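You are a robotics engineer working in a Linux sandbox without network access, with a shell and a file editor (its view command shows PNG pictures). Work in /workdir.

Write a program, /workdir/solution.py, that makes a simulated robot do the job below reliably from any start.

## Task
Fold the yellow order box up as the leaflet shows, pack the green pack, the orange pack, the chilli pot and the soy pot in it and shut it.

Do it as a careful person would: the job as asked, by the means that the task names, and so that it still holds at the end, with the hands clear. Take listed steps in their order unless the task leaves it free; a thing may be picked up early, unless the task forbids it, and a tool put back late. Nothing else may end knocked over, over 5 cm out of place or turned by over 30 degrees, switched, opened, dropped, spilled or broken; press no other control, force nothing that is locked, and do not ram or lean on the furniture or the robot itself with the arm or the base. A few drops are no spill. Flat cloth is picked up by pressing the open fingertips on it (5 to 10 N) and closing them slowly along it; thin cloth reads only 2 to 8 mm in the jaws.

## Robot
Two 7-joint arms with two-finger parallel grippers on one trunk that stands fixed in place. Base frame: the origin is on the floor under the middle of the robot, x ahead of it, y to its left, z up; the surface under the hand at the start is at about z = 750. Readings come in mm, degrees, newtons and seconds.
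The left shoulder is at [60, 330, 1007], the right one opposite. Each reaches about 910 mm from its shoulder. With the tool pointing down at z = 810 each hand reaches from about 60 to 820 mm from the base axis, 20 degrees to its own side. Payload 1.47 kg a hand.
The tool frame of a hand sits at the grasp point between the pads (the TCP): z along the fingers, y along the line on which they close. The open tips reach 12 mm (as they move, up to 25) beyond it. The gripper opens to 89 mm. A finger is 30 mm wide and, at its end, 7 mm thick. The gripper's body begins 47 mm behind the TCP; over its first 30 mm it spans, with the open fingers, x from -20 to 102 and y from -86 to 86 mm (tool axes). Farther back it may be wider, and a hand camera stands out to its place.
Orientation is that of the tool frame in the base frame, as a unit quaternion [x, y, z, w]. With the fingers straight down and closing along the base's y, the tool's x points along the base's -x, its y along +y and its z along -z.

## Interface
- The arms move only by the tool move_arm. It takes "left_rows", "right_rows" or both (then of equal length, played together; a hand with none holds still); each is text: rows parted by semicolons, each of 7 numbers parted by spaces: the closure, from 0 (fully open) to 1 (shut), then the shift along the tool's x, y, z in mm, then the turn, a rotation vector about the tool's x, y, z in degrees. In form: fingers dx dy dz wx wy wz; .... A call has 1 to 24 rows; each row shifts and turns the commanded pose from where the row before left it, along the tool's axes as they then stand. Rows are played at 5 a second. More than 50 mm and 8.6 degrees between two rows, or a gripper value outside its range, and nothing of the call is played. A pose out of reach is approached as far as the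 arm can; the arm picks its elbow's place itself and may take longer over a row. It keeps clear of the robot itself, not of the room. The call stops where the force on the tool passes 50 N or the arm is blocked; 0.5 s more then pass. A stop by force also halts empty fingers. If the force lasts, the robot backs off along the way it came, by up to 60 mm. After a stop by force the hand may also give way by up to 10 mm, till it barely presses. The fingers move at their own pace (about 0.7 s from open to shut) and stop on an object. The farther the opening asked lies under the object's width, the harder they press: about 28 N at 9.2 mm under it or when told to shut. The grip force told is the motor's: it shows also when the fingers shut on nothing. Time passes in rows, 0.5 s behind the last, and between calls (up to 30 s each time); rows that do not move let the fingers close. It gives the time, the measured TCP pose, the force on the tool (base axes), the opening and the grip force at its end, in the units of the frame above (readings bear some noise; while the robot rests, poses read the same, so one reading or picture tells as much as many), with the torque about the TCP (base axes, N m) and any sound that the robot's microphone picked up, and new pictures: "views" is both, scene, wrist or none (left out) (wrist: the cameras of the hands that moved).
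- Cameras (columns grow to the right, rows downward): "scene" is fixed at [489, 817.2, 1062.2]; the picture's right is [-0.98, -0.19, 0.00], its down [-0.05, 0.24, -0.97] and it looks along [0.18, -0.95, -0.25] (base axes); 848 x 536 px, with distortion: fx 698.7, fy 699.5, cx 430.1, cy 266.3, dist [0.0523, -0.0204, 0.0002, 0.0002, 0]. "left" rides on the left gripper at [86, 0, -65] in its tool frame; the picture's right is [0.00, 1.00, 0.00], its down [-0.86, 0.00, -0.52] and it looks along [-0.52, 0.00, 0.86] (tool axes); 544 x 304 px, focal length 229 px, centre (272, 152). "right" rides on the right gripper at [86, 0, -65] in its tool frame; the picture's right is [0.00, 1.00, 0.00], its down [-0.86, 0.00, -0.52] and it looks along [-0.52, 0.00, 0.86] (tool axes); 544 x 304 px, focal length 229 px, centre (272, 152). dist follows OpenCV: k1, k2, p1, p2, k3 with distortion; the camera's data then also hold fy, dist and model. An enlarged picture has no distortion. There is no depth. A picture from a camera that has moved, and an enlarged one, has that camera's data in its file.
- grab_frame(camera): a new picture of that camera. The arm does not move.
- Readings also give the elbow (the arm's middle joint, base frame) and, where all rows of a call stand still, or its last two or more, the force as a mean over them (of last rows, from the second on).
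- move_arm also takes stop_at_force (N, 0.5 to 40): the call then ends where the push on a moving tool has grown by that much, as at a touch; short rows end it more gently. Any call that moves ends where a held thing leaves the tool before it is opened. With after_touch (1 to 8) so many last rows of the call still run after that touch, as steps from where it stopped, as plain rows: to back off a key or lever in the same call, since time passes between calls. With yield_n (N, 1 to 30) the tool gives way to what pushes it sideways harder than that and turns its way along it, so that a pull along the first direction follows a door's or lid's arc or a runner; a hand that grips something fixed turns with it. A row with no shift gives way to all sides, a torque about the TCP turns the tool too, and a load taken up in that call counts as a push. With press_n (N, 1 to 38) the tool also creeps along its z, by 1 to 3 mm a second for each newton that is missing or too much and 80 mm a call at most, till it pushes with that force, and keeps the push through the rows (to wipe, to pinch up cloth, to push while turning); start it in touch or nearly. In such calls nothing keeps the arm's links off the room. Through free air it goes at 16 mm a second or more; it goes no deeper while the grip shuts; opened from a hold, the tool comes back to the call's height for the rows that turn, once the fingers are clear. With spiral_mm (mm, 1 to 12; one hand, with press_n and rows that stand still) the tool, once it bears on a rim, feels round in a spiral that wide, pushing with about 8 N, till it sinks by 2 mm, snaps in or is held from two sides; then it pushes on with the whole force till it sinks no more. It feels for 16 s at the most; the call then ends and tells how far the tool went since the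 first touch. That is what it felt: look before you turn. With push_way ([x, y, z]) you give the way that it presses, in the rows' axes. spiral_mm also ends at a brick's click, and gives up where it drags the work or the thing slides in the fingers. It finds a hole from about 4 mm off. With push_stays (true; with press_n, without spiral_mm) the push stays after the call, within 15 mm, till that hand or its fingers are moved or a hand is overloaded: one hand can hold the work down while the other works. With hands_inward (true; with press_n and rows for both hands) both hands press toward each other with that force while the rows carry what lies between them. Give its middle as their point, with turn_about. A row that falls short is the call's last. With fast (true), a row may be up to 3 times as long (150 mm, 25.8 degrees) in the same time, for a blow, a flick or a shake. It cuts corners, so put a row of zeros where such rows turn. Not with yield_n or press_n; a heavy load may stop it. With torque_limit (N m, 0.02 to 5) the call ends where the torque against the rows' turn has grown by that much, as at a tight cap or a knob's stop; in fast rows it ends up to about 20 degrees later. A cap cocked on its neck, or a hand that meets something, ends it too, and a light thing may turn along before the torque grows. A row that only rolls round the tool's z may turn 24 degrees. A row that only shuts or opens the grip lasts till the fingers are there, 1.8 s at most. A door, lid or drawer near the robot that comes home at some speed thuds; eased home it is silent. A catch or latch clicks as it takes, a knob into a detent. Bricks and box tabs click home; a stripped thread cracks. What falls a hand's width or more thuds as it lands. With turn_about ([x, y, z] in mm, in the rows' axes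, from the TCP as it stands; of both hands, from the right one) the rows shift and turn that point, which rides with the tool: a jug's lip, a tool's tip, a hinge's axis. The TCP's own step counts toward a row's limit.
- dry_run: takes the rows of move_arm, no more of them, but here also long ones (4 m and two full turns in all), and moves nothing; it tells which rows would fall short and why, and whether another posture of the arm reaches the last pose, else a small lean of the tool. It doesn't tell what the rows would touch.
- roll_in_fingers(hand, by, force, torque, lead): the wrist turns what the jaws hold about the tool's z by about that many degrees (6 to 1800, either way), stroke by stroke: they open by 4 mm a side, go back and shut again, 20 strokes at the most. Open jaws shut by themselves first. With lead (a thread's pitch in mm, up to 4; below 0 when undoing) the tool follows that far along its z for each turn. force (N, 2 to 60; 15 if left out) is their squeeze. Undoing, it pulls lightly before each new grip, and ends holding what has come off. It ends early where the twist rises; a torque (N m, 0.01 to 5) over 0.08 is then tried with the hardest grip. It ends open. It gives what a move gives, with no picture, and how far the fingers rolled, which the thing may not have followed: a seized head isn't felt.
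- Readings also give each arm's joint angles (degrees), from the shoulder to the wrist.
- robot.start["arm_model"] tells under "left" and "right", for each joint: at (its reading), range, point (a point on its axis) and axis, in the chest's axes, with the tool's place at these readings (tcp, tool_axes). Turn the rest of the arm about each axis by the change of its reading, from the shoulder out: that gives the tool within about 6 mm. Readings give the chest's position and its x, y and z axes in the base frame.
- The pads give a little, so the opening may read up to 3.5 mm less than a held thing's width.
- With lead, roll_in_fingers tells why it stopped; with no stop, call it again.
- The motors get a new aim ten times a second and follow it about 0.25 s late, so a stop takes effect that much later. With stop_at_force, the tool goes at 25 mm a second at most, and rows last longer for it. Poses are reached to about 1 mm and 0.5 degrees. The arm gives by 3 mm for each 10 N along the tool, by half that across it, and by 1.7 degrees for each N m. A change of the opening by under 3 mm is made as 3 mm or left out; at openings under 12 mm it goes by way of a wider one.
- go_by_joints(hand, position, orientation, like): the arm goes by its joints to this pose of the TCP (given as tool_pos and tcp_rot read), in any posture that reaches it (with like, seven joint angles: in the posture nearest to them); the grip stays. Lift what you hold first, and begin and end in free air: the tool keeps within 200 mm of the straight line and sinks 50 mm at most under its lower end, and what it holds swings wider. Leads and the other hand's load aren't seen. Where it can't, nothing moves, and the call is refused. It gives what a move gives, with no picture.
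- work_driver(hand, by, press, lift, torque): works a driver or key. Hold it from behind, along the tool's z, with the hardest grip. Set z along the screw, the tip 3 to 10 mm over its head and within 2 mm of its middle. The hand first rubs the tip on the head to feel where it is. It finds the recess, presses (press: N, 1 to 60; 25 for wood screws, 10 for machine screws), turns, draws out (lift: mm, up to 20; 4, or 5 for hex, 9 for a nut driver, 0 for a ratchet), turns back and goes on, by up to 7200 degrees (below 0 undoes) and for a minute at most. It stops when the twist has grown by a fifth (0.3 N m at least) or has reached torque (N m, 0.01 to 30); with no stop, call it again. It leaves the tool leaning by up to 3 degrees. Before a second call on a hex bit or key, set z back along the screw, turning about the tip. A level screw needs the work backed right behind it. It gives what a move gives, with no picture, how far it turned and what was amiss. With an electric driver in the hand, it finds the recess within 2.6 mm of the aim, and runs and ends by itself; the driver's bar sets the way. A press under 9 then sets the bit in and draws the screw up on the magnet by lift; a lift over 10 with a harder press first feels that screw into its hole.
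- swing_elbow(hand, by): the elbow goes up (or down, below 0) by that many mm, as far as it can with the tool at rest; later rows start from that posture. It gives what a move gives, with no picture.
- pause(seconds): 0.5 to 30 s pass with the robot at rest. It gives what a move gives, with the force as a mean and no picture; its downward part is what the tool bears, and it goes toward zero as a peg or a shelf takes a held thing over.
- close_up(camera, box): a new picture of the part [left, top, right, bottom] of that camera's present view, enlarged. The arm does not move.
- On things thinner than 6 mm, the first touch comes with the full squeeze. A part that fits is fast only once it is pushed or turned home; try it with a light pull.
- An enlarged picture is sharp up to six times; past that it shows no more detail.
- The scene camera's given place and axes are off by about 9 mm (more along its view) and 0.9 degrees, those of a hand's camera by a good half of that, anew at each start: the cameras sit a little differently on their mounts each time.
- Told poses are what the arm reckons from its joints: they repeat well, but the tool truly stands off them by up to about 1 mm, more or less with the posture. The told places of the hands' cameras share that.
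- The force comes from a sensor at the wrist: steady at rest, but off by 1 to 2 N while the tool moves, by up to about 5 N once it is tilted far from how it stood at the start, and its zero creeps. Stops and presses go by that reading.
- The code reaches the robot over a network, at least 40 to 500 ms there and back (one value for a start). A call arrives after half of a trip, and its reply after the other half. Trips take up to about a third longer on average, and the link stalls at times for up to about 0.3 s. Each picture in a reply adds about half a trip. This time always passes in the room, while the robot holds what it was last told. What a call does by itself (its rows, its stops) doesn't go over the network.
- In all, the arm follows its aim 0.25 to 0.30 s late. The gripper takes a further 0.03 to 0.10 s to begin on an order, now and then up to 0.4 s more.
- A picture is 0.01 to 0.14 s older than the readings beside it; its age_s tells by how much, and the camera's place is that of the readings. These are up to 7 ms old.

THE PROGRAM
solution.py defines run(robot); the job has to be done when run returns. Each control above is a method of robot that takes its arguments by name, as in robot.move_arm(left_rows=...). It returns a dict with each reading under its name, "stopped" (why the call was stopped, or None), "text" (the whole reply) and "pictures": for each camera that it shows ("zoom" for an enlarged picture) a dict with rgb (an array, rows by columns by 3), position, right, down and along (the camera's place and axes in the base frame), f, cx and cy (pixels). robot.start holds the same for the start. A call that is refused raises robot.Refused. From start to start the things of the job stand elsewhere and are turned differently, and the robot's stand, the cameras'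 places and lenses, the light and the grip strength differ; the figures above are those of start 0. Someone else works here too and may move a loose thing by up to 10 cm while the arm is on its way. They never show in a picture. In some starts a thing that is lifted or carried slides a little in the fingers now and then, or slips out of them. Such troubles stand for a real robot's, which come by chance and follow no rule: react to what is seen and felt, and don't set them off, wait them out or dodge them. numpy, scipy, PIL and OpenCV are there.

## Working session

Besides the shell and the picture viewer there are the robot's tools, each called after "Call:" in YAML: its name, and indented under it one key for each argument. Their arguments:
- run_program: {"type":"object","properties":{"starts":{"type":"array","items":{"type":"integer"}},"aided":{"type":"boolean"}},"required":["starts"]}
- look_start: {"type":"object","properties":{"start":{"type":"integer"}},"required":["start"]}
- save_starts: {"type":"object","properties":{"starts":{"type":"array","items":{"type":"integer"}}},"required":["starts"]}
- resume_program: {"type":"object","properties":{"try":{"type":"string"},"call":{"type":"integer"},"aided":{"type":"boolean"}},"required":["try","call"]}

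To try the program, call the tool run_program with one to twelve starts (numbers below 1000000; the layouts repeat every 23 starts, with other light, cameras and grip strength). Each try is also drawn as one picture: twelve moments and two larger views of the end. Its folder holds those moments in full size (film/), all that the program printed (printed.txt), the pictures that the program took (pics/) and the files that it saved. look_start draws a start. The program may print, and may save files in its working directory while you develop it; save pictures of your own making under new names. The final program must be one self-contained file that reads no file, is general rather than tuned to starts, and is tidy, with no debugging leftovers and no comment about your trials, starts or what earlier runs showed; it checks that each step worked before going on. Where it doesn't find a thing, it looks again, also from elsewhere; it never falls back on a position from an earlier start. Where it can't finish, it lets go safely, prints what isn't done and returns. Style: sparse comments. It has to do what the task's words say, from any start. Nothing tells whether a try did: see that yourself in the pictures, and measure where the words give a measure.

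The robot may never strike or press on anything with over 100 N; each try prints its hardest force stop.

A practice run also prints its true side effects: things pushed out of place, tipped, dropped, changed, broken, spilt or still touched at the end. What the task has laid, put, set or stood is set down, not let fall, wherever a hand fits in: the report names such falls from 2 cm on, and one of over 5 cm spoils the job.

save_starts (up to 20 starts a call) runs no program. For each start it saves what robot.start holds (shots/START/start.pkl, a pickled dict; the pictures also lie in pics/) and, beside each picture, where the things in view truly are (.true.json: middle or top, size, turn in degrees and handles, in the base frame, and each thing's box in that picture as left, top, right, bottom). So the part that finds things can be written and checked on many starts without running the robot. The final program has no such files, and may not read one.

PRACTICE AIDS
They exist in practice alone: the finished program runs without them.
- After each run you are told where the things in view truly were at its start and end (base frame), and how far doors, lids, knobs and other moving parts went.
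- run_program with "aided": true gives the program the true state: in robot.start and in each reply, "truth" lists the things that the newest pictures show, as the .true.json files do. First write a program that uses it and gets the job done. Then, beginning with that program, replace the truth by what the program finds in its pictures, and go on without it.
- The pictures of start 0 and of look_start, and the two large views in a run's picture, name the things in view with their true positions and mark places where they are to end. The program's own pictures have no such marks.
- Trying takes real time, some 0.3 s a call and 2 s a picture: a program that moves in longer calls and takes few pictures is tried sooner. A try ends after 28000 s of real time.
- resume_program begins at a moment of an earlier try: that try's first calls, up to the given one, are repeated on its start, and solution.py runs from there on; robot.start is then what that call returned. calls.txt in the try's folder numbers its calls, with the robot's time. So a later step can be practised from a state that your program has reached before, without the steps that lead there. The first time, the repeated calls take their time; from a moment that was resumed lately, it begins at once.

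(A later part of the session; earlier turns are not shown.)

```bash
cd /workdir && wc -l dev/*.py
```

```text
    21 dev/audit.py
    76 dev/base.py
    13 dev/data.py
    79 dev/dbg.py
    19 dev/e1.py
    17 dev/e2.py
    20 dev/e3.py
    34 dev/e4.py
     8 dev/e5.py
    29 dev/e6.py
    16 dev/e7.py
    26 dev/e8.py
     6 dev/e9.py
    12 dev/ed.py
    17 dev/frames.py
    11 dev/g1.py
    19 dev/g2.py
     8 dev/g3.py
    16 dev/g4.py
    22 dev/grip_ortho.py
   156 dev/job.py
     4 dev/k1.py
    11 dev/k2.py
    12 dev/k3.py
    46 dev/kfake.py
    27 dev/kin.py
   292 dev/lib.py
    14 dev/lint.py
    19 dev/m1.py
   832 dev/ops.py
   128 dev/ops2.py
    10 dev/ortho.py
    25 dev/r1.py
     8 dev/r2.py
    16 dev/r3.py
     5 dev/r4.py
    22 dev/r5.py
    16 dev/r6.py
   302 dev/see.py
    10 dev/sheet.py
   133 dev/sim.py
     1 dev/state.py
    10 dev/t1.py
    16 dev/t2.py
    12 dev/t3.py
    10 dev/t4.py
    30 dev/t5.py
    13 dev/t6.py
    22 dev/t7.py
     9 dev/t8.py
    22 dev/v1.py
    30 dev/v2.py
    15 dev/v3.py
    25 dev/v4.py
    13 dev/v5.py
    20 dev/v6.py
    27 dev/v7.py
    23 dev/v8.py
     8 dev/w1.py
    13 dev/w10.py
    14 dev/w11.py
    21 dev/w12.py
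    21 dev/w2.py
    24 dev/w3.py
     9 dev/w4.py
    11 dev/w5.py
     8 dev/w6.py
    25 dev/w7.py
     7 dev/w8.py
     9 dev/w9.py
    23 dev/x1.py
    41 dev/x2.py
    15 dev/x3.py
    18 dev/x4.py
    41 dev/x5.py
    33 dev/x6.py
    19 dev/x7.py
  3215 total
```

```bash
cd /workdir && cat dev/x7.py && grep -n "def \|^class " dev/ops.py
```

```text
FIRST = 5
class X7(Job):
    tricks = {'soy pot': [('drop', 18, -19, 68)]}
    def carry_in(self, name, x, y):
        kind = (self.tricks.get(name) or [None]).pop(0); s = self.side(name)
        if not kind: return super().carry_in(name, x, y) if name == 'soy pot' else None
        say('INJECT', name, kind); _, u, v, z = kind
        at = self.take(s, name, 16)
        way = [(self.over(s, s * max(a, u), b), c) for a, b, c in ((170, -15, 72), (u, -15, 72), (u, v, z))]
        self.carry(s, name, self.way_to(at, self.over(s, s * 270, -15), 38) + way)
        self.go(s, [self.arms.aim[s].moved(gap=ITEMS[name][0] + 14)] * 3)
        self.go(s, [self.item_hand(name, self.over(s, s * a, -15), 95, 60) for a in (u, 270)])
        self.fallen.add(name); self.lost = True
    def pack(self, name, x, y):
        self.lost = True
        if not is_pack(name): super().pack(name, x, y)
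    def spread(self): pass
Job = X7
13:class Hands:
16:    def __init__(self, robot):
22:    def P(self, *a, **k):
25:    def about(self, pose, point, by):
30:    def shifted(self, s, by, gap=None):
33:    def go(self, s, keys, step=40, **options):
38:    def route(self, s, goal, height):
45:    def travel(self, s, goal, height=150):
49:    def park(self, cam=75, u=200, y=20, hands=NAME):
64:    def is_at(self, s, pose):
69:    def feel(self, s, by):
78:    def bear_down(self, s, force):
89:    def hold(self, s, u, y, gap=60, cam=0, out=0, force=16, height=150):
93:    def let_go(self, s, by=20):
96:    def retreat(self, hands=NAME):
111:    def attempt(self, step, *args, hands=NAME):
122:    def touching(self, s, point, face, off=0, near=0, **stance):
132:class Eyes(Hands):
135:    def look(self, hands=NAME):
139:    def calibrate(self):
152:    def survey(self, expected=(), free=(), hands=NAME, stances=SURVEYS):
169:    def spot(self, name, views, around=None, half=560, boxed=False):
184:    def search(self, names):
194:    def side(self, name):
198:class Setup(Eyes):
201:    def feel_table(self):
208:    def feel_edge_at(self, x, y):
217:    def feel_edge(self):
220:        def free(x):
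230:    def choose_place(self, edge):
235:    def drag_ways(self, goal):
242:    def clear_way(self, goal):
248:            def clear(p):
259:    def drag(self, way):
272:    def align(self, goal):
284:class Tray(Setup):
287:    def scoop_front(self):
289:        def finger(y, z, gap=60):
297:    def start_back_crease(self):
301:        def carry(a, off=0):
312:    def raise_front(self):
321:    def raise_back(self):
323:        def finger(a, u=66, r=205):
326:        def presser(a, r, u, out, back):
347:    def bracing(self, s, u=55, y=-15, z=12):
350:    def brace(self, s):
356:    def unbrace(self, s):
360:    def slide_back(self, by):
366:    def fold_ear(self, s, e, wall, to, first):
369:        def finger(a, off=0):
384:    def fold_ears(self, s, extra):
395:    def square_back(self, s):
396:        def finger(u, y):
403:    def grip_front(self, s, wall=57):
404:        def hand(h, gap, wall=wall):
412:    def pusher(self, s, u, z, gap, out, y=10, back=-42):
416:    def come_beside(self, s):
422:    def roll_wall(self, s, lifted, upright=None):
424:        def lifter(a):
445:        def cage(z, gap=7, u=97.5, y=25, back=-42):
466:    def astride(self, s, gap, up=0, aside=0, back=-24):
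470:    def roll_right_wall(self):
481:    def roll_left_wall(self):
494:class Packing(Tray):
495:    def holds(self, s):
498:    def item_hand(self, name, place, z, gap=None, lean=16):
504:    def close_on(self, s, name):
514:    def grip(self, s, name, place, z, room, lean):
515:        def hand(up):
523:    def draw_by_top(self, s, by):
531:    def make_room(self, s, name):
539:        def hand(u, z, gap):
551:    def take(self, s, name, lean):
554:        def stance(yaw=None):
581:    def carry(self, s, name, way, step=20):
595:    def set_down(self, s, name, level, room):
604:    def move_aside(self, name, goal):
614:    def over(self, s, x, y, skew=0):
618:    def withdraw(self, s, name):
625:    def leave_in_box(self, s, name):
629:    def way_to(self, at, there, z):
632:    def turn_up(self, s, name, at):
643:    def carry_in(self, name, x, y):
653:    def reach_in(self, s, name, at, gap):
657:    def draw_inward(self, name, to):
661:        def hand(z):
668:    def shift_in_box(self, name, x, y):
690:    def seat(self, name):
696:    def look_into_box(self, overhead=False):
701:    def seen_in_box(self, name):
713:    def stands(self, name):
716:    def all_packed(self):
719:    def pack(self, name, x, y):
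732:    def spread(self):
734:        def hand(z, gap, y=4):
742:    def outlying(self, name):
749:class Closing(Packing):
752:    def pinch_lid(self):
754:        def hand(z, gap):
761:    def fold_wing(self, s):
763:        def finger(a, off=0):
766:        def jaws(gap):
776:    def let_wing_go(self, s):
777:        def hand(u, gap):
782:    def fold_tuck(self):
783:        def finger(a, off=0):
791:    def fold_left_wing(self):
798:    def backstop(self):
800:        def hand(u, y):
806:    def lower_lid(self):
808:        def hand(a, gap, tilt=0, r=72):
828:    def press_lid(self, force):
```

```bash
cd /workdir && sed -n 1,292p dev/lib.py
```

```text
import re

import numpy as np
import cv2
from scipy.optimize import least_squares
from scipy.spatial.transform import Rotation as Rot

LEFT, RIGHT = -1, 1
NAME = {LEFT: 'left', RIGHT: 'right'}
FULL = 88.8
TABLE_Z = 750
STAND_FRONT = 180
WORK_X = 485


class Failed(Exception):
    pass


def turn(v):
    return cv2.Rodrigues(np.radians(np.asarray(v, float)))[0]


def turn_of(R):
    return Rot.from_matrix(R).as_rotvec(degrees=True)


def sind(a):
    return np.sin(np.radians(a))


def cosd(a):
    return np.cos(np.radians(a))


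def wrap(a):
    return (a + 180) % 360 - 180


def arc(a0, a1, step=8):
    return np.linspace(a0, a1, int(np.ceil(abs(a1 - a0) / step)) + 1)


# ---------------------------------------------------------------- the blank
# Box frame: origin on the table under the middle of the floor, x to the right, y toward the lid.

CARD = 2.0
HALF_X, HALF_Y, WALL = 98.3, 58.4, 57.0


def blank_panels():
    """name: (parent, point on the crease, axis of the crease, outline as it lies flat)"""
    def both(half):
        return half + [(-x, y) for x, y in reversed(half)]
    corner = [(62 + 24 * cosd(a), 258.5 + 24 * sind(a)) for a in (0, 22.5, 45, 67.5, 90)]
    panels = {
        'floor': (None, (0, 0), (1, 0), both([(98.3, -58.4), (98.3, 58.4)])),
        'front': ('floor', (0, -58.4), (-1, 0), both([(96.8, -115.4), (96.8, -58.4)])),
        'back': ('floor', (0, 58.4), (1, 0), both([(96.0, 58.4), (96.0, 115.2)])),
        'lid': ('back', (0, 115.2), (1, 0), both([(90.5, 115.2), (90.5, 230.3)])),
        'tuck': ('lid', (0, 230.3), (1, 0), both([(86, 230.3)] + corner)),
    }
    ear = [(96, 60.6), (147, 60.6), (151.3, 64.5), (151.3, 98.5), (126, 112), (96, 114)]
    wing = [(90, 117.5), (97, 118.7), (105, 122), (114, 129), (126, 145), (139.3, 167.5), (139.3, 208.5), (90, 226)]
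    for s in (LEFT, RIGHT):
        for name, parent, x, shape in (
                ('front ear', 'front', 96, [(x, -y) for x, y in reversed(ear)]),
                ('back ear', 'back', 96, ear),
                ('wing', 'lid', 90, wing),
                ('outer', 'floor', 98.3, [(98.3, -60), (155.3, -60), (155.3, 60), (98.3, 60)]),
                ('top', ('outer', s), 155.3, [(155.3, -57), (160, -57), (160, 57), (155.3, 57)]),
                ('inner', ('top', s), 160, [(160, -56.5), (217, -53.5), (217, 53.5), (160, 56.5)])):
            outline = [(s * u, y) for u, y in shape]
            panels[name, s] = (parent, (s * x, 0), (0, -s), outline[::s])
    return panels


def along_outline(outline, step=7):
    points, directions = [], []
    for a, b in zip(outline, outline[1:] + outline[:1]):
        a, way = np.array([*a, 0]), np.array([*np.subtract(b, a), 0])
        n = max(1, round(np.linalg.norm(way) / step))
        points += [a + way * (k + 0.5) / n for k in range(n)]
        directions += [way / np.linalg.norm(way)] * n
    return np.array(points), np.array(directions)


PANELS = blank_panels()
EDGES = {name: along_outline(panel[3]) for name, panel in PANELS.items()}
RIM = np.vstack([points for points, _ in EDGES.values()])

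# name: (width, colour)
ITEMS = {'green pack': (50, (55, 130, 50)), 'orange pack': (50, (215, 105, 25)),
         'chilli pot': (40, (170, 35, 28)), 'soy pot': (40, (35, 25, 20))}
ITEM_TOP = 29
ON_SIDE, UPSIDE_DOWN = 79, 180


def is_pack(name):
    return name.endswith('pack')


def pairs(*names):
    return [(name, s) for name in names for s in NAME]


# ---------------------------------------------------------------- the arms

def reach(gap):
    """How far the fingertips stand beyond the TCP at this opening."""
    return np.sqrt(55 ** 2 - (gap / 2 - 8) ** 2) - 29.7


class Pose:
    """Opening, point midway between the fingertips, and tool axes."""

    def __init__(self, gap, tip, R):
        self.gap, self.tip, self.R = gap, np.array(tip, float), R

    @property
    def tcp(self):
        return self.tip - self.R[:, 2] * reach(self.gap)

    def moved(self, by=(0, 0, 0), gap=None):
        return Pose(self.gap if gap is None else gap, self.tip + by, self.R)

    def toward(self, other, t):
        return Pose(self.gap + t * (other.gap - self.gap), self.tip + t * (other.tip - self.tip),
                    self.R @ turn(t * turn_of(self.R.T @ other.R)))


class Place:
    """A level frame; yaw is that of its x axis. A pot that lies there is tipped toward its y by `tilt`."""

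    def __init__(self, x, y, z, yaw, tilt=0):
        self.origin, self.yaw, self.tilt, self.R = np.array([x, y, z], float), yaw, tilt, turn([0, 0, yaw])

    def toward(self, other, t):
        return Place(*self.origin + t * (other.origin - self.origin), self.yaw + t * wrap(other.yaw - self.yaw))

    def world(self, p):
        return np.asarray(p, float) @ self.R.T + self.origin

    def local(self, p):
        return (np.asarray(p, float) - self.origin) @ self.R

    def pose(self, s, u, y, z, gap=0, cam=0, out=0, back=0, at=(0, 0)):
        """Hand pose for side s, with u = s * x. The camera points cam degrees outward from +y; the hand leans
        outward and toward +y. The point placed is `at`: (toward the camera, outward at cam = 0) from the tips' middle."""
        x = np.array([s * sind(cam), cosd(cam), 0])
        down = np.array([0, 0, -1.0])
        R = self.R @ turn([-back, s * out, 0]) @ np.column_stack([x, np.cross(down, x), down])
        return Pose(gap, self.world([s * u, y, z]) - R @ [at[0], s * at[1], 0], R)


FORWARD = np.diag([1.0, -1.0, -1.0])


def lean_and_heading(R):
    """Splits tool axes into a lean from the vertical (rotation vector) and the camera's heading."""
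    axis = np.cross([0, 0, -1], R[:, 2])
    size = np.linalg.norm(axis)
    lean = axis / max(size, 1e-9) * np.degrees(np.arctan2(size, -R[2, 2]))
    x = turn(-lean) @ R[:, 0]
    return lean, np.degrees(np.arctan2(x[1], x[0]))


def bearing(s, pose):
    """Heading from the shoulder to the wrist."""
    x, y, _ = pose.tcp - 247 * pose.R[:, 2]
    return np.degrees(np.arctan2(y + 330 * s, x - 60))


def in_reach(s, pose):
    """The pose, drawn toward the shoulder if the arm would be stretched there."""
    x, y, z = pose.tcp - 247 * pose.R[:, 2] - [60, -330 * s, 1007]
    share = min(1, np.sqrt(690 ** 2 - z ** 2) / np.hypot(x, y))
    return pose.moved([(share - 1) * x, (share - 1) * y, 0])


class Arms:
    def __init__(self, robot):
        self.robot, self.now, self.clicks = robot, dict(robot.start), 0
        self.aim = {s: self.measured(s) for s in NAME}

    def read(self, s, what):
        return np.array(self.now[NAME[s] + '_' + what], float)

    def measured(self, s, gap=None):
        gap = min(float(self.read(s, 'opening')), FULL) if gap is None else gap
        R = Rot.from_quat(self.read(s, 'tcp_rot')).as_matrix()
        return Pose(gap, self.read(s, 'tool_pos') + R[:, 2] * reach(gap), R)

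    def rows(self, s, poses):
        last, rows = self.aim[s], []
        for p in poses:
            row = [np.clip(1 - p.gap / FULL, 0, 1), *last.R.T @ (p.tcp - last.tcp), *turn_of(last.R.T @ p.R)]
            rows.append(' '.join('%.4f' % v for v in row))
            last = p
        return '; '.join(rows)

    def sample(self, s, keys, step):
        """Row poses along straight legs through the key poses."""
        last, poses = self.aim[s], []
        for key in keys:
            spin = np.linalg.norm(turn_of(last.R.T @ key.R)) / 8.3
            n = max(np.linalg.norm(key.tcp - last.tcp) / step, spin, abs(key.gap - last.gap) / max(step, 10))
            n = max(1, int(np.ceil(n - 1e-6)))
            poses += [last.toward(key, k / n) for k in range(1, n + 1)]
            last = key
        return poses

    def swing(self, s, a, b):
        """Key poses from a to b. The hand comes upright on the way, which keeps the wrist clear of its
        stretched posture, and rolls the way round that its last joint allows."""
        (lean_a, head_a), (lean_b, head_b) = lean_and_heading(a.R), lean_and_heading(b.R)
        q = self.read(s, 'joint angles')
        near = bearing(s, a) - s * (q[6] + q[4] * cosd(q[5] / 2))
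        head_a = near + wrap(head_a - near)
        head_b = bearing(s, b) + wrap(head_b - bearing(s, b))
        direct = np.linalg.norm(lean_b - lean_a) < 25 and abs(head_b - head_a) < 45
        keys = []
        for t in np.arange(1, 10) / 9:
            lean = lean_a + t * (lean_b - lean_a) if direct else max(0, 1 - 3 * t) * lean_a + max(0, 3 * t - 2) * lean_b
            head = head_a + (head_b - head_a) * np.clip(1.8 * t - 0.4, 0, 1)
            keys.append(Pose(a.gap + t * (b.gap - a.gap), a.tip + t * (b.tip - a.tip), turn(lean) @ turn([0, 0, head]) @ FORWARD))
        return keys

    def sync(self, s):
        """In free air the aim is set to the measured pose, so that errors do not add up."""
        off = np.linalg.norm(self.measured(s).tcp - self.aim[s].tcp)
        self.aim[s] = self.measured(s, self.aim[s].gap)
        if off > 15:
            raise Failed('the %s arm fell short by %d mm' % (NAME[s], off))

    def posture(self, s, pose, twist):
        """Joint angles for the pose with the upper arm twisted that far; 0 has the elbow in line with the wrist."""
        model = self.robot.start['arm_model'][NAME[s]]
        def misses(rest):
            R, t = np.eye(3), np.array(self.robot.start['chest position'], float)
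            for angle, point, axis in zip(np.insert(rest, 2, twist) - model['at'], model['point'], model['axis']):
                fold = turn(np.multiply(axis, angle))
                R, t = R @ fold, t + R @ (point - fold @ point)
            return np.r_[R @ model['tcp'] + t - pose.tcp, 5 * turn_of(model['tool_axes'] @ R.T @ pose.R)]
        ahead = bearing(s, pose)
        rest = least_squares(misses, [s * ahead, 0, 110, 0, 70, s * wrap(ahead - lean_and_heading(pose.R)[1])]).x
        return np.insert(rest, 2, twist).tolist()

    def jump(self, s, pose, twist=0):
        """Goes by the joints; on straight rows the elbow drifts, and can draw the wrist into its stretched posture."""
        self.now.update(self.robot.go_by_joints(hand=NAME[s], position=pose.tcp.tolist(), like=self.posture(s, pose, twist),
                                                orientation=Rot.from_matrix(pose.R).as_quat().tolist()))
        self.aim[s] = pose
        self.sync(s)

    def straighten(self, s):
        """Brings the elbow back in line. An upright upper arm has no side to swing it to, so the hand steps out or in."""
        (_, tilt, twist, *_), pose = self.read(s, 'joint angles'), self.aim[s]
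        if abs(twist) > 10:
            self.jump(s, pose.moved(turn([0, 0, bearing(s, pose)])[:, 0] * np.copysign(80, tilt) * (abs(tilt) < 14)))
            self.move({s: [pose] * 2})
            self.sync(s)

    def move(self, ways, step=40, carrying=False, **options):
        """Takes each hand in `ways` through its key poses; returns why it stopped early, or None."""
        plans = {s: self.sample(s, keys if isinstance(keys, list) else [keys], step) for s, keys in ways.items()}
        n = max(map(len, plans.values()))
        plans = {s: p + p[-1:] * (n - len(p)) for s, p in plans.items()}
        while any(plans.values()):
            part = {s: p[:24] for s, p in plans.items()}
            reply = self.robot.move_arm(**{NAME[s] + '_rows': self.rows(s, p) for s, p in part.items()}, **options)
            self.now.update(reply)
            self.clicks += str(reply.get('heard')).count('click')
            short = re.search(r'out of reach.*', reply['text'])
            stop = reply['stopped'] or short and short.group()
            if not stop:
                self.aim.update({s: p[-1] for s, p in part.items()})
                plans = {s: p[24:] for s, p in plans.items()}
                continue
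            row = re.search(r'row (\d+)', stop)
            row = min(int(row.group(1)) if row else 24, min(map(len, part.values()))) - 1
            pressing = {s: p for s, p in self.aim.items() if s not in part and np.linalg.norm(self.measured(s).tcp - p.tcp) > 2}
            self.aim = {s: self.measured(s, part[s][row].gap if s in part else p.gap) for s, p in self.aim.items()}
            slightly_short = 'stretched' in stop or re.search(r'short by \d\.\d+ mm and \d\.', stop)
            if slightly_short and all(len(p) > row + 1 for p in plans.values()):
                row += 1
            # Card that comes away from a pushing finger is also reported as a lost load.
            elif carrying or 'left the tool' not in stop:
                return stop
            rest = {s: p[row:] for s, p in plans.items()}
            return (pressing and self.move(pressing, 4)) or self.move(rest, max(step, 45), carrying, **options)
        return None
```

```bash
cd /workdir && sed -n 494,748p dev/ops.py
```

```text
class Packing(Tray):
    def holds(self, s):
        return 1.5 < self.arms.read(s, 'opening') - self.squeeze < 8

    def item_hand(self, name, place, z, gap=None, lean=16):
        """Pose for holding the item at this place, z above the table."""
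        x, y, _ = place.origin
        return Place(x, y, self.box.origin[2], place.yaw).pose(
            1, 0, 0, z + (15 if is_pack(name) else 9), self.squeeze if gap is None else gap, back=lean)

    def close_on(self, s, name):
        """Closes the jaws on the item no further than needed; tells whether it is held."""
        self.go(s, self.arms.aim[s].moved(gap=ITEMS[name][0] + 8), 10)
        for self.squeeze in [47] if is_pack(name) else [35, 31, 27][:1 + 2 * (name in self.fallen)]:
            self.go(s, [self.arms.aim[s].moved(gap=self.squeeze)] * 2, 10)
            self.mark('gripped %s %s' % (self.arms.read(s, 'opening'), self.arms.read(s, 'finger_force')))
            if self.holds(s):
                return True
        return False

    def grip(self, s, name, place, z, room, lean):
        def hand(up):
            return self.item_hand(name, place, z + up, ITEMS[name][0] + room, lean)
        self.go(s, [hand(55), hand(28)], 15)
        if not self.arms.move({s: hand(0)}, 4, stop_at_force=6) and self.close_on(s, name):
            return True
        self.go(s, [self.arms.aim[s].moved(gap=hand(0).gap)] * 2 + [hand(55)], 15)
        return False

    def draw_by_top(self, s, by):
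        """The shut fingertips come down on an item and draw it along the box's x."""
        if self.arms.move({s: self.arms.aim[s].moved([0, 0, -30])}, 2, carrying=True, stop_at_force=3):
            pressed = self.arms.aim[s].moved([0, 0, -1.2])
            drawn = pressed.moved(self.box.R[:, 0] * by)
            self.go(s, [pressed, pressed, drawn, drawn, drawn.moved([0, 0, 6])], 3)
            self.mark('drawn')

    def make_room(self, s, name):
        """A hand over an item close to the box would meet the wall or the wing, so a leaning one slides it out."""
        item, (u, v, _) = self.items[name], self.seat(name)
        if np.hypot(max(abs(u) - 139, 0), max(v - HALF_Y, -95)) > 140:
            return
        if s * u < HALF_X:
            raise Failed('the box is in the way of the %s' % name)
        self.mark('ROOM %d %d' % (u, v))
        def hand(u, z, gap):
            return self.P(s, u - 6, v, z, gap, 90, 40)
        z, gap = (57, 0) if is_pack(name) else (13, 68)
        self.travel(s, hand(ASIDE, 60, gap), 100)
        self.go(s, [hand(ASIDE, z, gap), hand(s * u, z, gap)], 15)
        if is_pack(name):
            self.draw_by_top(s, s * ASIDE - u)
        elif self.close_on(s, name):
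            self.go(s, hand(ASIDE, z, self.squeeze), 12)
        self.go(s, [self.shifted(s, by, gap) for by in ([0, 0, 0], [0, 0, 0], [30, 0, 36])] + [hand(ASIDE + 30, 80, gap)], 15)
        self.items[name] = Place(*self.box.world([s * ASIDE, v, 0]), item.yaw, item.tilt)

    def take(self, s, name, lean):
        """Grips an item on the table after a look from close above; returns its place, turned like the hand."""
        width, fallen, views = ITEMS[name][0], name in self.fallen, []
        def stance(yaw=None):
            item = self.items[name]
            keyed = is_pack(name) or item.tilt == ON_SIDE
            if yaw is None:
                yaw = bearing(s, self.item_hand(name, item, 0, width, lean)) - 90 + 70 * s * (lean and not keyed)
            return Place(*item.origin, yaw + keyed * wrap(2 * (item.yaw - yaw)) / 2)
        for _ in range(6):
            if self.angles:
                self.make_room(s, name)
            before = stance()
            for z in (65, 150):
                self.travel(s, in_reach(s, self.item_hand(name, before, z, width + 28, lean)), 70 + 170 * fallen)
                # From one side alone, a fallen pot's lid and foot look alike.
                views = views[-2:] * (fallen and not is_pack(name)) + self.look([s])
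                if self.spot(name, views, before.origin, 150 + 30 * fallen):
                    break
            else:
                self.search([name])
            at = stance(before.yaw)
            if np.linalg.norm(at.origin - before.origin) < 20 and abs(wrap(at.yaw - before.yaw)) < 15:
                if z > 65:
                    self.travel(s, self.item_hand(name, at, 55, width + 28, lean), 70)
                if self.grip(s, name, at, 0, 28, lean):
                    return at
                views = []
        raise Failed('the %s could not be gripped' % name)

    def carry(self, s, name, way, step=20):
        """Takes the held item along a way of (place, height, gap, lean) and notes where it got to, or was lost."""
        stop = self.arms.move({s: [self.item_hand(name, *key) for key in way]}, step, carrying=True)
        self.items[name] = Place(*self.arms.aim[s].tip[:2], self.box.origin[2], way[-1][0].yaw)
        self.mark('carried %s' % self.holds(s))
        self.lost = not self.holds(s)
        if self.lost:
            print('The %s slipped out of the fingers.' % name)
            self.fallen.add(name)
        elif stop:
            raise Failed('the %s was stopped on its way' % name)
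        else:
            self.arms.sync(s)

    def set_down(self, s, name, level, room):
        """Lowers what is still held until it stands, lets go and lifts the hand."""
        here = self.arms.aim[s]
        if self.holds(s):
            foot = self.item_hand(name, self.box, level).tip[2]
            self.arms.move({s: here.moved([0, 0, foot - here.tip[2]])}, 4, carrying=True, stop_at_force=5)
        free = self.arms.aim[s].moved(gap=ITEMS[name][0] + room)
        self.go(s, [free] * 3 + [free.moved([0, 0, self.box.origin[2] + 95 - free.tip[2]])], 12)

    def move_aside(self, name, goal):
        s = self.side(name)
        for _ in range(3):
            at = self.take(s, name, 0)
            self.carry(s, name, [(at, 6, None, 0), (Place(*goal, at.yaw), 6, None, 0)], 10)
            self.set_down(s, name, 0, 20)
            if not self.lost:
                return
        raise Failed('the %s could not be moved aside' % name)

    def over(self, s, x, y, skew=0):
        """An item's place in or beside the box; toward the box the hand turns its camera away from the lid."""
        return Place(*self.box.world([x, y, 0]), self.box.yaw + skew + s * np.interp(s * x, [60, 270], [180, 135]))

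    def withdraw(self, s, name):
        here = self.arms.aim[s]
        self.go(s, here.moved([0, 0, self.box.origin[2] + 100 - here.tip[2]]), 12)
        x = self.box.local(here.tip)[0]
        if abs(x) < 100:
            self.go(s, [self.item_hand(name, self.over(s, u, -15), 95, here.gap) for u in (x, s * 270)])

    def leave_in_box(self, s, name):
        self.set_down(s, name, CARD, 4)
        self.withdraw(s, name)

    def way_to(self, at, there, z):
        return [(at, z)] * 2 + [(Place(*there.origin, yaw), z) for yaw in arc(at.yaw, there.yaw, 45)]

    def turn_up(self, s, name, at):
        """Tips a fallen pot a quarter turn back. If it lies on its side, which its width in the jaws confirms,
        with its lid away from the camera, it is only turned about."""
        pot = self.items[name]
        if pot.tilt == ON_SIDE and self.arms.read(s, 'opening') > 36.5 and abs(wrap(at.yaw - pot.yaw)) > 90:
            self.carry(s, name, self.way_to(at, self.over(s, s * 270, -15), 10))
        else:
            there = Place(*self.box.world([s * 280, -15, 0]), self.box.yaw - s * 80)
            self.carry(s, name, self.way_to(at, there, 10) + [(there, 22, None, -52)])
        self.set_down(s, name, 0, 20)

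    def carry_in(self, name, x, y):
        """Takes the item from the table and sets it down at (x, y) in the box."""
        s = self.side(name)
        at = self.take(s, name, 16)
        if self.items[name].tilt:
            return self.turn_up(s, name, at)
        way = [(self.over(s, u, v), z) for u, v, z in ((s * 170, -15, 72), (x, -15, 72), (x, y, 68), (x, y, 36))]
        self.carry(s, name, self.way_to(at, self.over(s, s * 270, -15), 38) + way)
        self.leave_in_box(s, name)

    def reach_in(self, s, name, at, gap):
        self.travel(s, self.item_hand(name, self.over(s, s * 270, -15), 95, gap), 240)
        self.go(s, [self.item_hand(name, place, 95, gap) for place in (self.over(s, self.box.local(at.origin)[0], -15), at)])

    def draw_inward(self, name, to):
        """Where no finger fits in beside the item, the fingertips draw it toward the box's middle by its top."""
        u, v, _ = self.seat(name)
        s, top = RIGHT if u > 0 else LEFT, self.items[name].origin[2] - self.box.origin[2] + ITEM_TOP
        def hand(z):
            return self.P(1, np.clip(u, -72, 72), np.clip(v, -33, 30), z, 0, 180, back=-16, at=(12.5, 0))
        self.reach_in(s, name, self.over(s, u, -15), 0)
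        self.go(s, [hand(100), hand(top + 20)], 15)
        self.draw_by_top(s, s * to - u)
        self.withdraw(s, name)

    def shift_in_box(self, name, x, y):
        """Takes up an item that lies elsewhere in the box and sets it down at (x, y), or on the table if it is tipped."""
        s, width, item, (u, v, skew) = self.side(name), ITEMS[name][0], self.items[name], self.seat(name)
        level = item.origin[2] - self.box.origin[2]
        # Beside a pot, only the thin ends of the fingers fit in between the packs.
        between = level < 10 and not is_pack(name)
        z = level + 9 * between
        at = self.over(s, np.clip(u, -50, 50), np.clip(v, -33, 30), np.clip(skew, -35, 35))
        if abs(u) > 54:
            return self.draw_inward(name, 42)
        self.reach_in(s, name, at, width + 8)
        if not self.grip(s, name, at, z, 8, 16):
            self.leave_in_box(s, name)
            return self.draw_inward(name, 0 if between else 42)
        if item.tilt:
            way = [(self.over(s, u, -15), z - level + up) for u, up in ((u, 72), (s * 170, 72), (s * 270, 38))]
            self.carry(s, name, [(at, z - level + 72)] + way)
            return self.leave_in_box(s, name) if self.lost else self.set_down(s, name, 0, 20)
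        lift = z - level + (36 if level > 10 or np.hypot(u - x, v - y) > 25 else 8)
        self.carry(s, name, [(at, lift), (self.over(s, x, y), lift)], 10)
        self.leave_in_box(s, name)

    def seat(self, name):
        """Where the item lies in the box's frame, and how far it is turned from a lie that suits the jaws."""
        item = self.items[name]
        period = 180 if is_pack(name) else 90 if item.tilt == ON_SIDE else 1
        return *self.box.local(item.origin)[:2], (item.yaw - self.box.yaw + period / 2) % period - period / 2

    def look_into_box(self, overhead=False):
        """Surveys only from where the lid does not hide what is in the box."""
        self.survey(stances=[OVERHEAD, BESIDE] if overhead else [BESIDE, OVERHEAD])
        self.park()

    def seen_in_box(self, name):
        """Whether the last survey shows the item in the box; if it is seen nowhere, it is taken to be beside it."""
        u, v, _ = self.seat(name)
        if self.spot(name, self.views, self.box.world([0, 0, CARD]), 90, boxed=True):
            u, v, _ = self.seat(name)
            return abs(u) < HALF_X - 12 and abs(v) < HALF_Y - 12
        if name not in self.fallen and not is_pack(name):
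            self.fallen.add(name)
            return self.seen_in_box(name)
        self.items[name] = Place(*self.box.world([np.copysign(ASIDE, u), v, 0]), self.items[name].yaw)
        return False

    def stands(self, name):
        return not self.items[name].tilt and self.items[name].origin[2] < self.box.origin[2] + 10

    def all_packed(self):
        return all(self.seen_in_box(name) and self.stands(name) for name in ITEMS)

    def pack(self, name, x, y):
        boxed = False
        for _ in range(10):
            done = self.attempt(self.shift_in_box if boxed else self.carry_in, name, x, y)
            self.look_into_box(overhead=not done)
            boxed = abs(self.seat(name)[0]) < 190 and self.seen_in_box(name)
            if boxed:
                u, v, skew = self.seat(name)
                in_place = (u * np.sign(x) > 32 if x else abs(u) < 17) and abs(v - y) < 12 and abs(skew) < 14
                if in_place and self.stands(name) and not self.lost:
                    return
        raise Failed('the %s did not come to lie in its place' % name)

    def spread(self):
        """Opens the jaws between the packs to make room for the pots."""
        def hand(z, gap, y=4):
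            return self.P(RIGHT, 0, y, z, gap, 180, back=-16)
        self.travel(RIGHT, hand(100, 0, -21), 100)
        self.go(RIGHT, [hand(75, 0), hand(20, 0)], 12)
        self.go(RIGHT, [hand(20, gap) for gap in (15, 15, 22, 22, 28, 28, 34, 34, 40, 40, 45, 45, 45, 38)], 15)
        self.go(RIGHT, [hand(75, 38), hand(105, 38, -21)], 15)
        self.go(RIGHT, self.P(RIGHT, 270, -15, 110, 38, -130, back=-16))

    def outlying(self, name):
        """Whether a pack lies where a wing of the lid will come down; no wall hides it from the camera opposite."""
        across = [view for view in self.views if view.s * self.seat(name)[0] < 0]
        self.spot(name, across, self.box.world([0, 0, CARD]), 90, boxed=True)
        return abs(self.seat(name)[0]) > 51.5
```

```bash
cd /workdir && ls runs/067_start191 | head -30; sed -n 1,200p runs/067_start191/calls.txt | awk '$1>=680 && $1<=700' | cut -c1-260; grep -n "" runs/067_start191/log.txt | sed -n 1,14p | cut -c1-300
```

```text
calls.txt
film
film.png
log.txt
pics
printed.txt
shot640.pkl
shot646.pkl
shot671.pkl
shot677.pkl
shot706.pkl
shot730.pkl
shot736.pkl
shot761.pkl
shot767.pkl
shot797.pkl
shot803.pkl
shot831.pkl
shot837.pkl
shot864.pkl
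shot870.pkl
shot897.pkl
shot903.pkl
shot931.pkl
shot937.pkl
solution.py
states.txt
1:## packing
2:646 SURVEY q 0.91 at [480.  68.] -86 :  | box [-1  0  0] 0 | J -5,-2,68,-137 9,1,68,-123 Ry -314 z 1301 1298 t 1884
3:650 spot chilli pot 0.83 at [491.  85.] e [ 0. -0.]  tilt 0/0 z 752/766 yaw 0 F
4:665 drawn:  | box [-1  0  0] 0 | J 4,-26,23,-121 9,0,68,99 Ry -314 z 1277 1298 t 1947
5:677 SURVEY q 0.93 at [480.  68.] -86 :  | box [-1  0  0] 0 | J -5,-1,68,-137 11,1,68,-123 Ry -314 z 1277 1298 t 1980
6:683 spot chilli pot 0.83 at [493.  69.] e [-0.  0.]  tilt 0/0 z 752/766 yaw 0 F
7:698 drawn:  | box [-1  0  0] 0 | J 5,-27,24,-119 0,0,68,99 Ry -314 z 1273 1270 t 2044
8:706 SURVEY q 0.68 at [481.  68.] -86 :  | box [-1 -1  0] 0 | J 1,0,68,82 0,0,68,99 Ry -306 z 1276 1299 t 2063
9:706 spot chilli pot 0.78 at [493.  67.] e [ 1. -3.]  tilt 0/0 z 752/766 yaw 0 F
10:722 drawn:  | box [-1 -1  0] 0 rF[ 1 -1  0] | J -12,-27,37,-105 8,-27,32,-118 Ry -319 z 1274 1239 t 2112
11:736 SURVEY q 0.93 at [480.  68.] -86 :  | box [-1  0  0] 0 | J -8,-3,69,-136 8,1,68,-123 Ry -316 z 1299 1241 t 2154
12:740 spot chilli pot 0.82 at [492.  72.] e [-0. -0.]  tilt 0/0 z 752/766 yaw 0 F
13:755 drawn:  | box [-1  0  0] 0 | J 1,-24,23,-122 8,0,69,99 Ry -313 z 1273 1299 t 2216
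14:767 SURVEY q 0.94 at [480.  68.] -86 :  | box [-1  0  0] 0 | J -6,-2,68,-137 10,1,67,-123 Ry -314 z 1277 1299 t 2250
```

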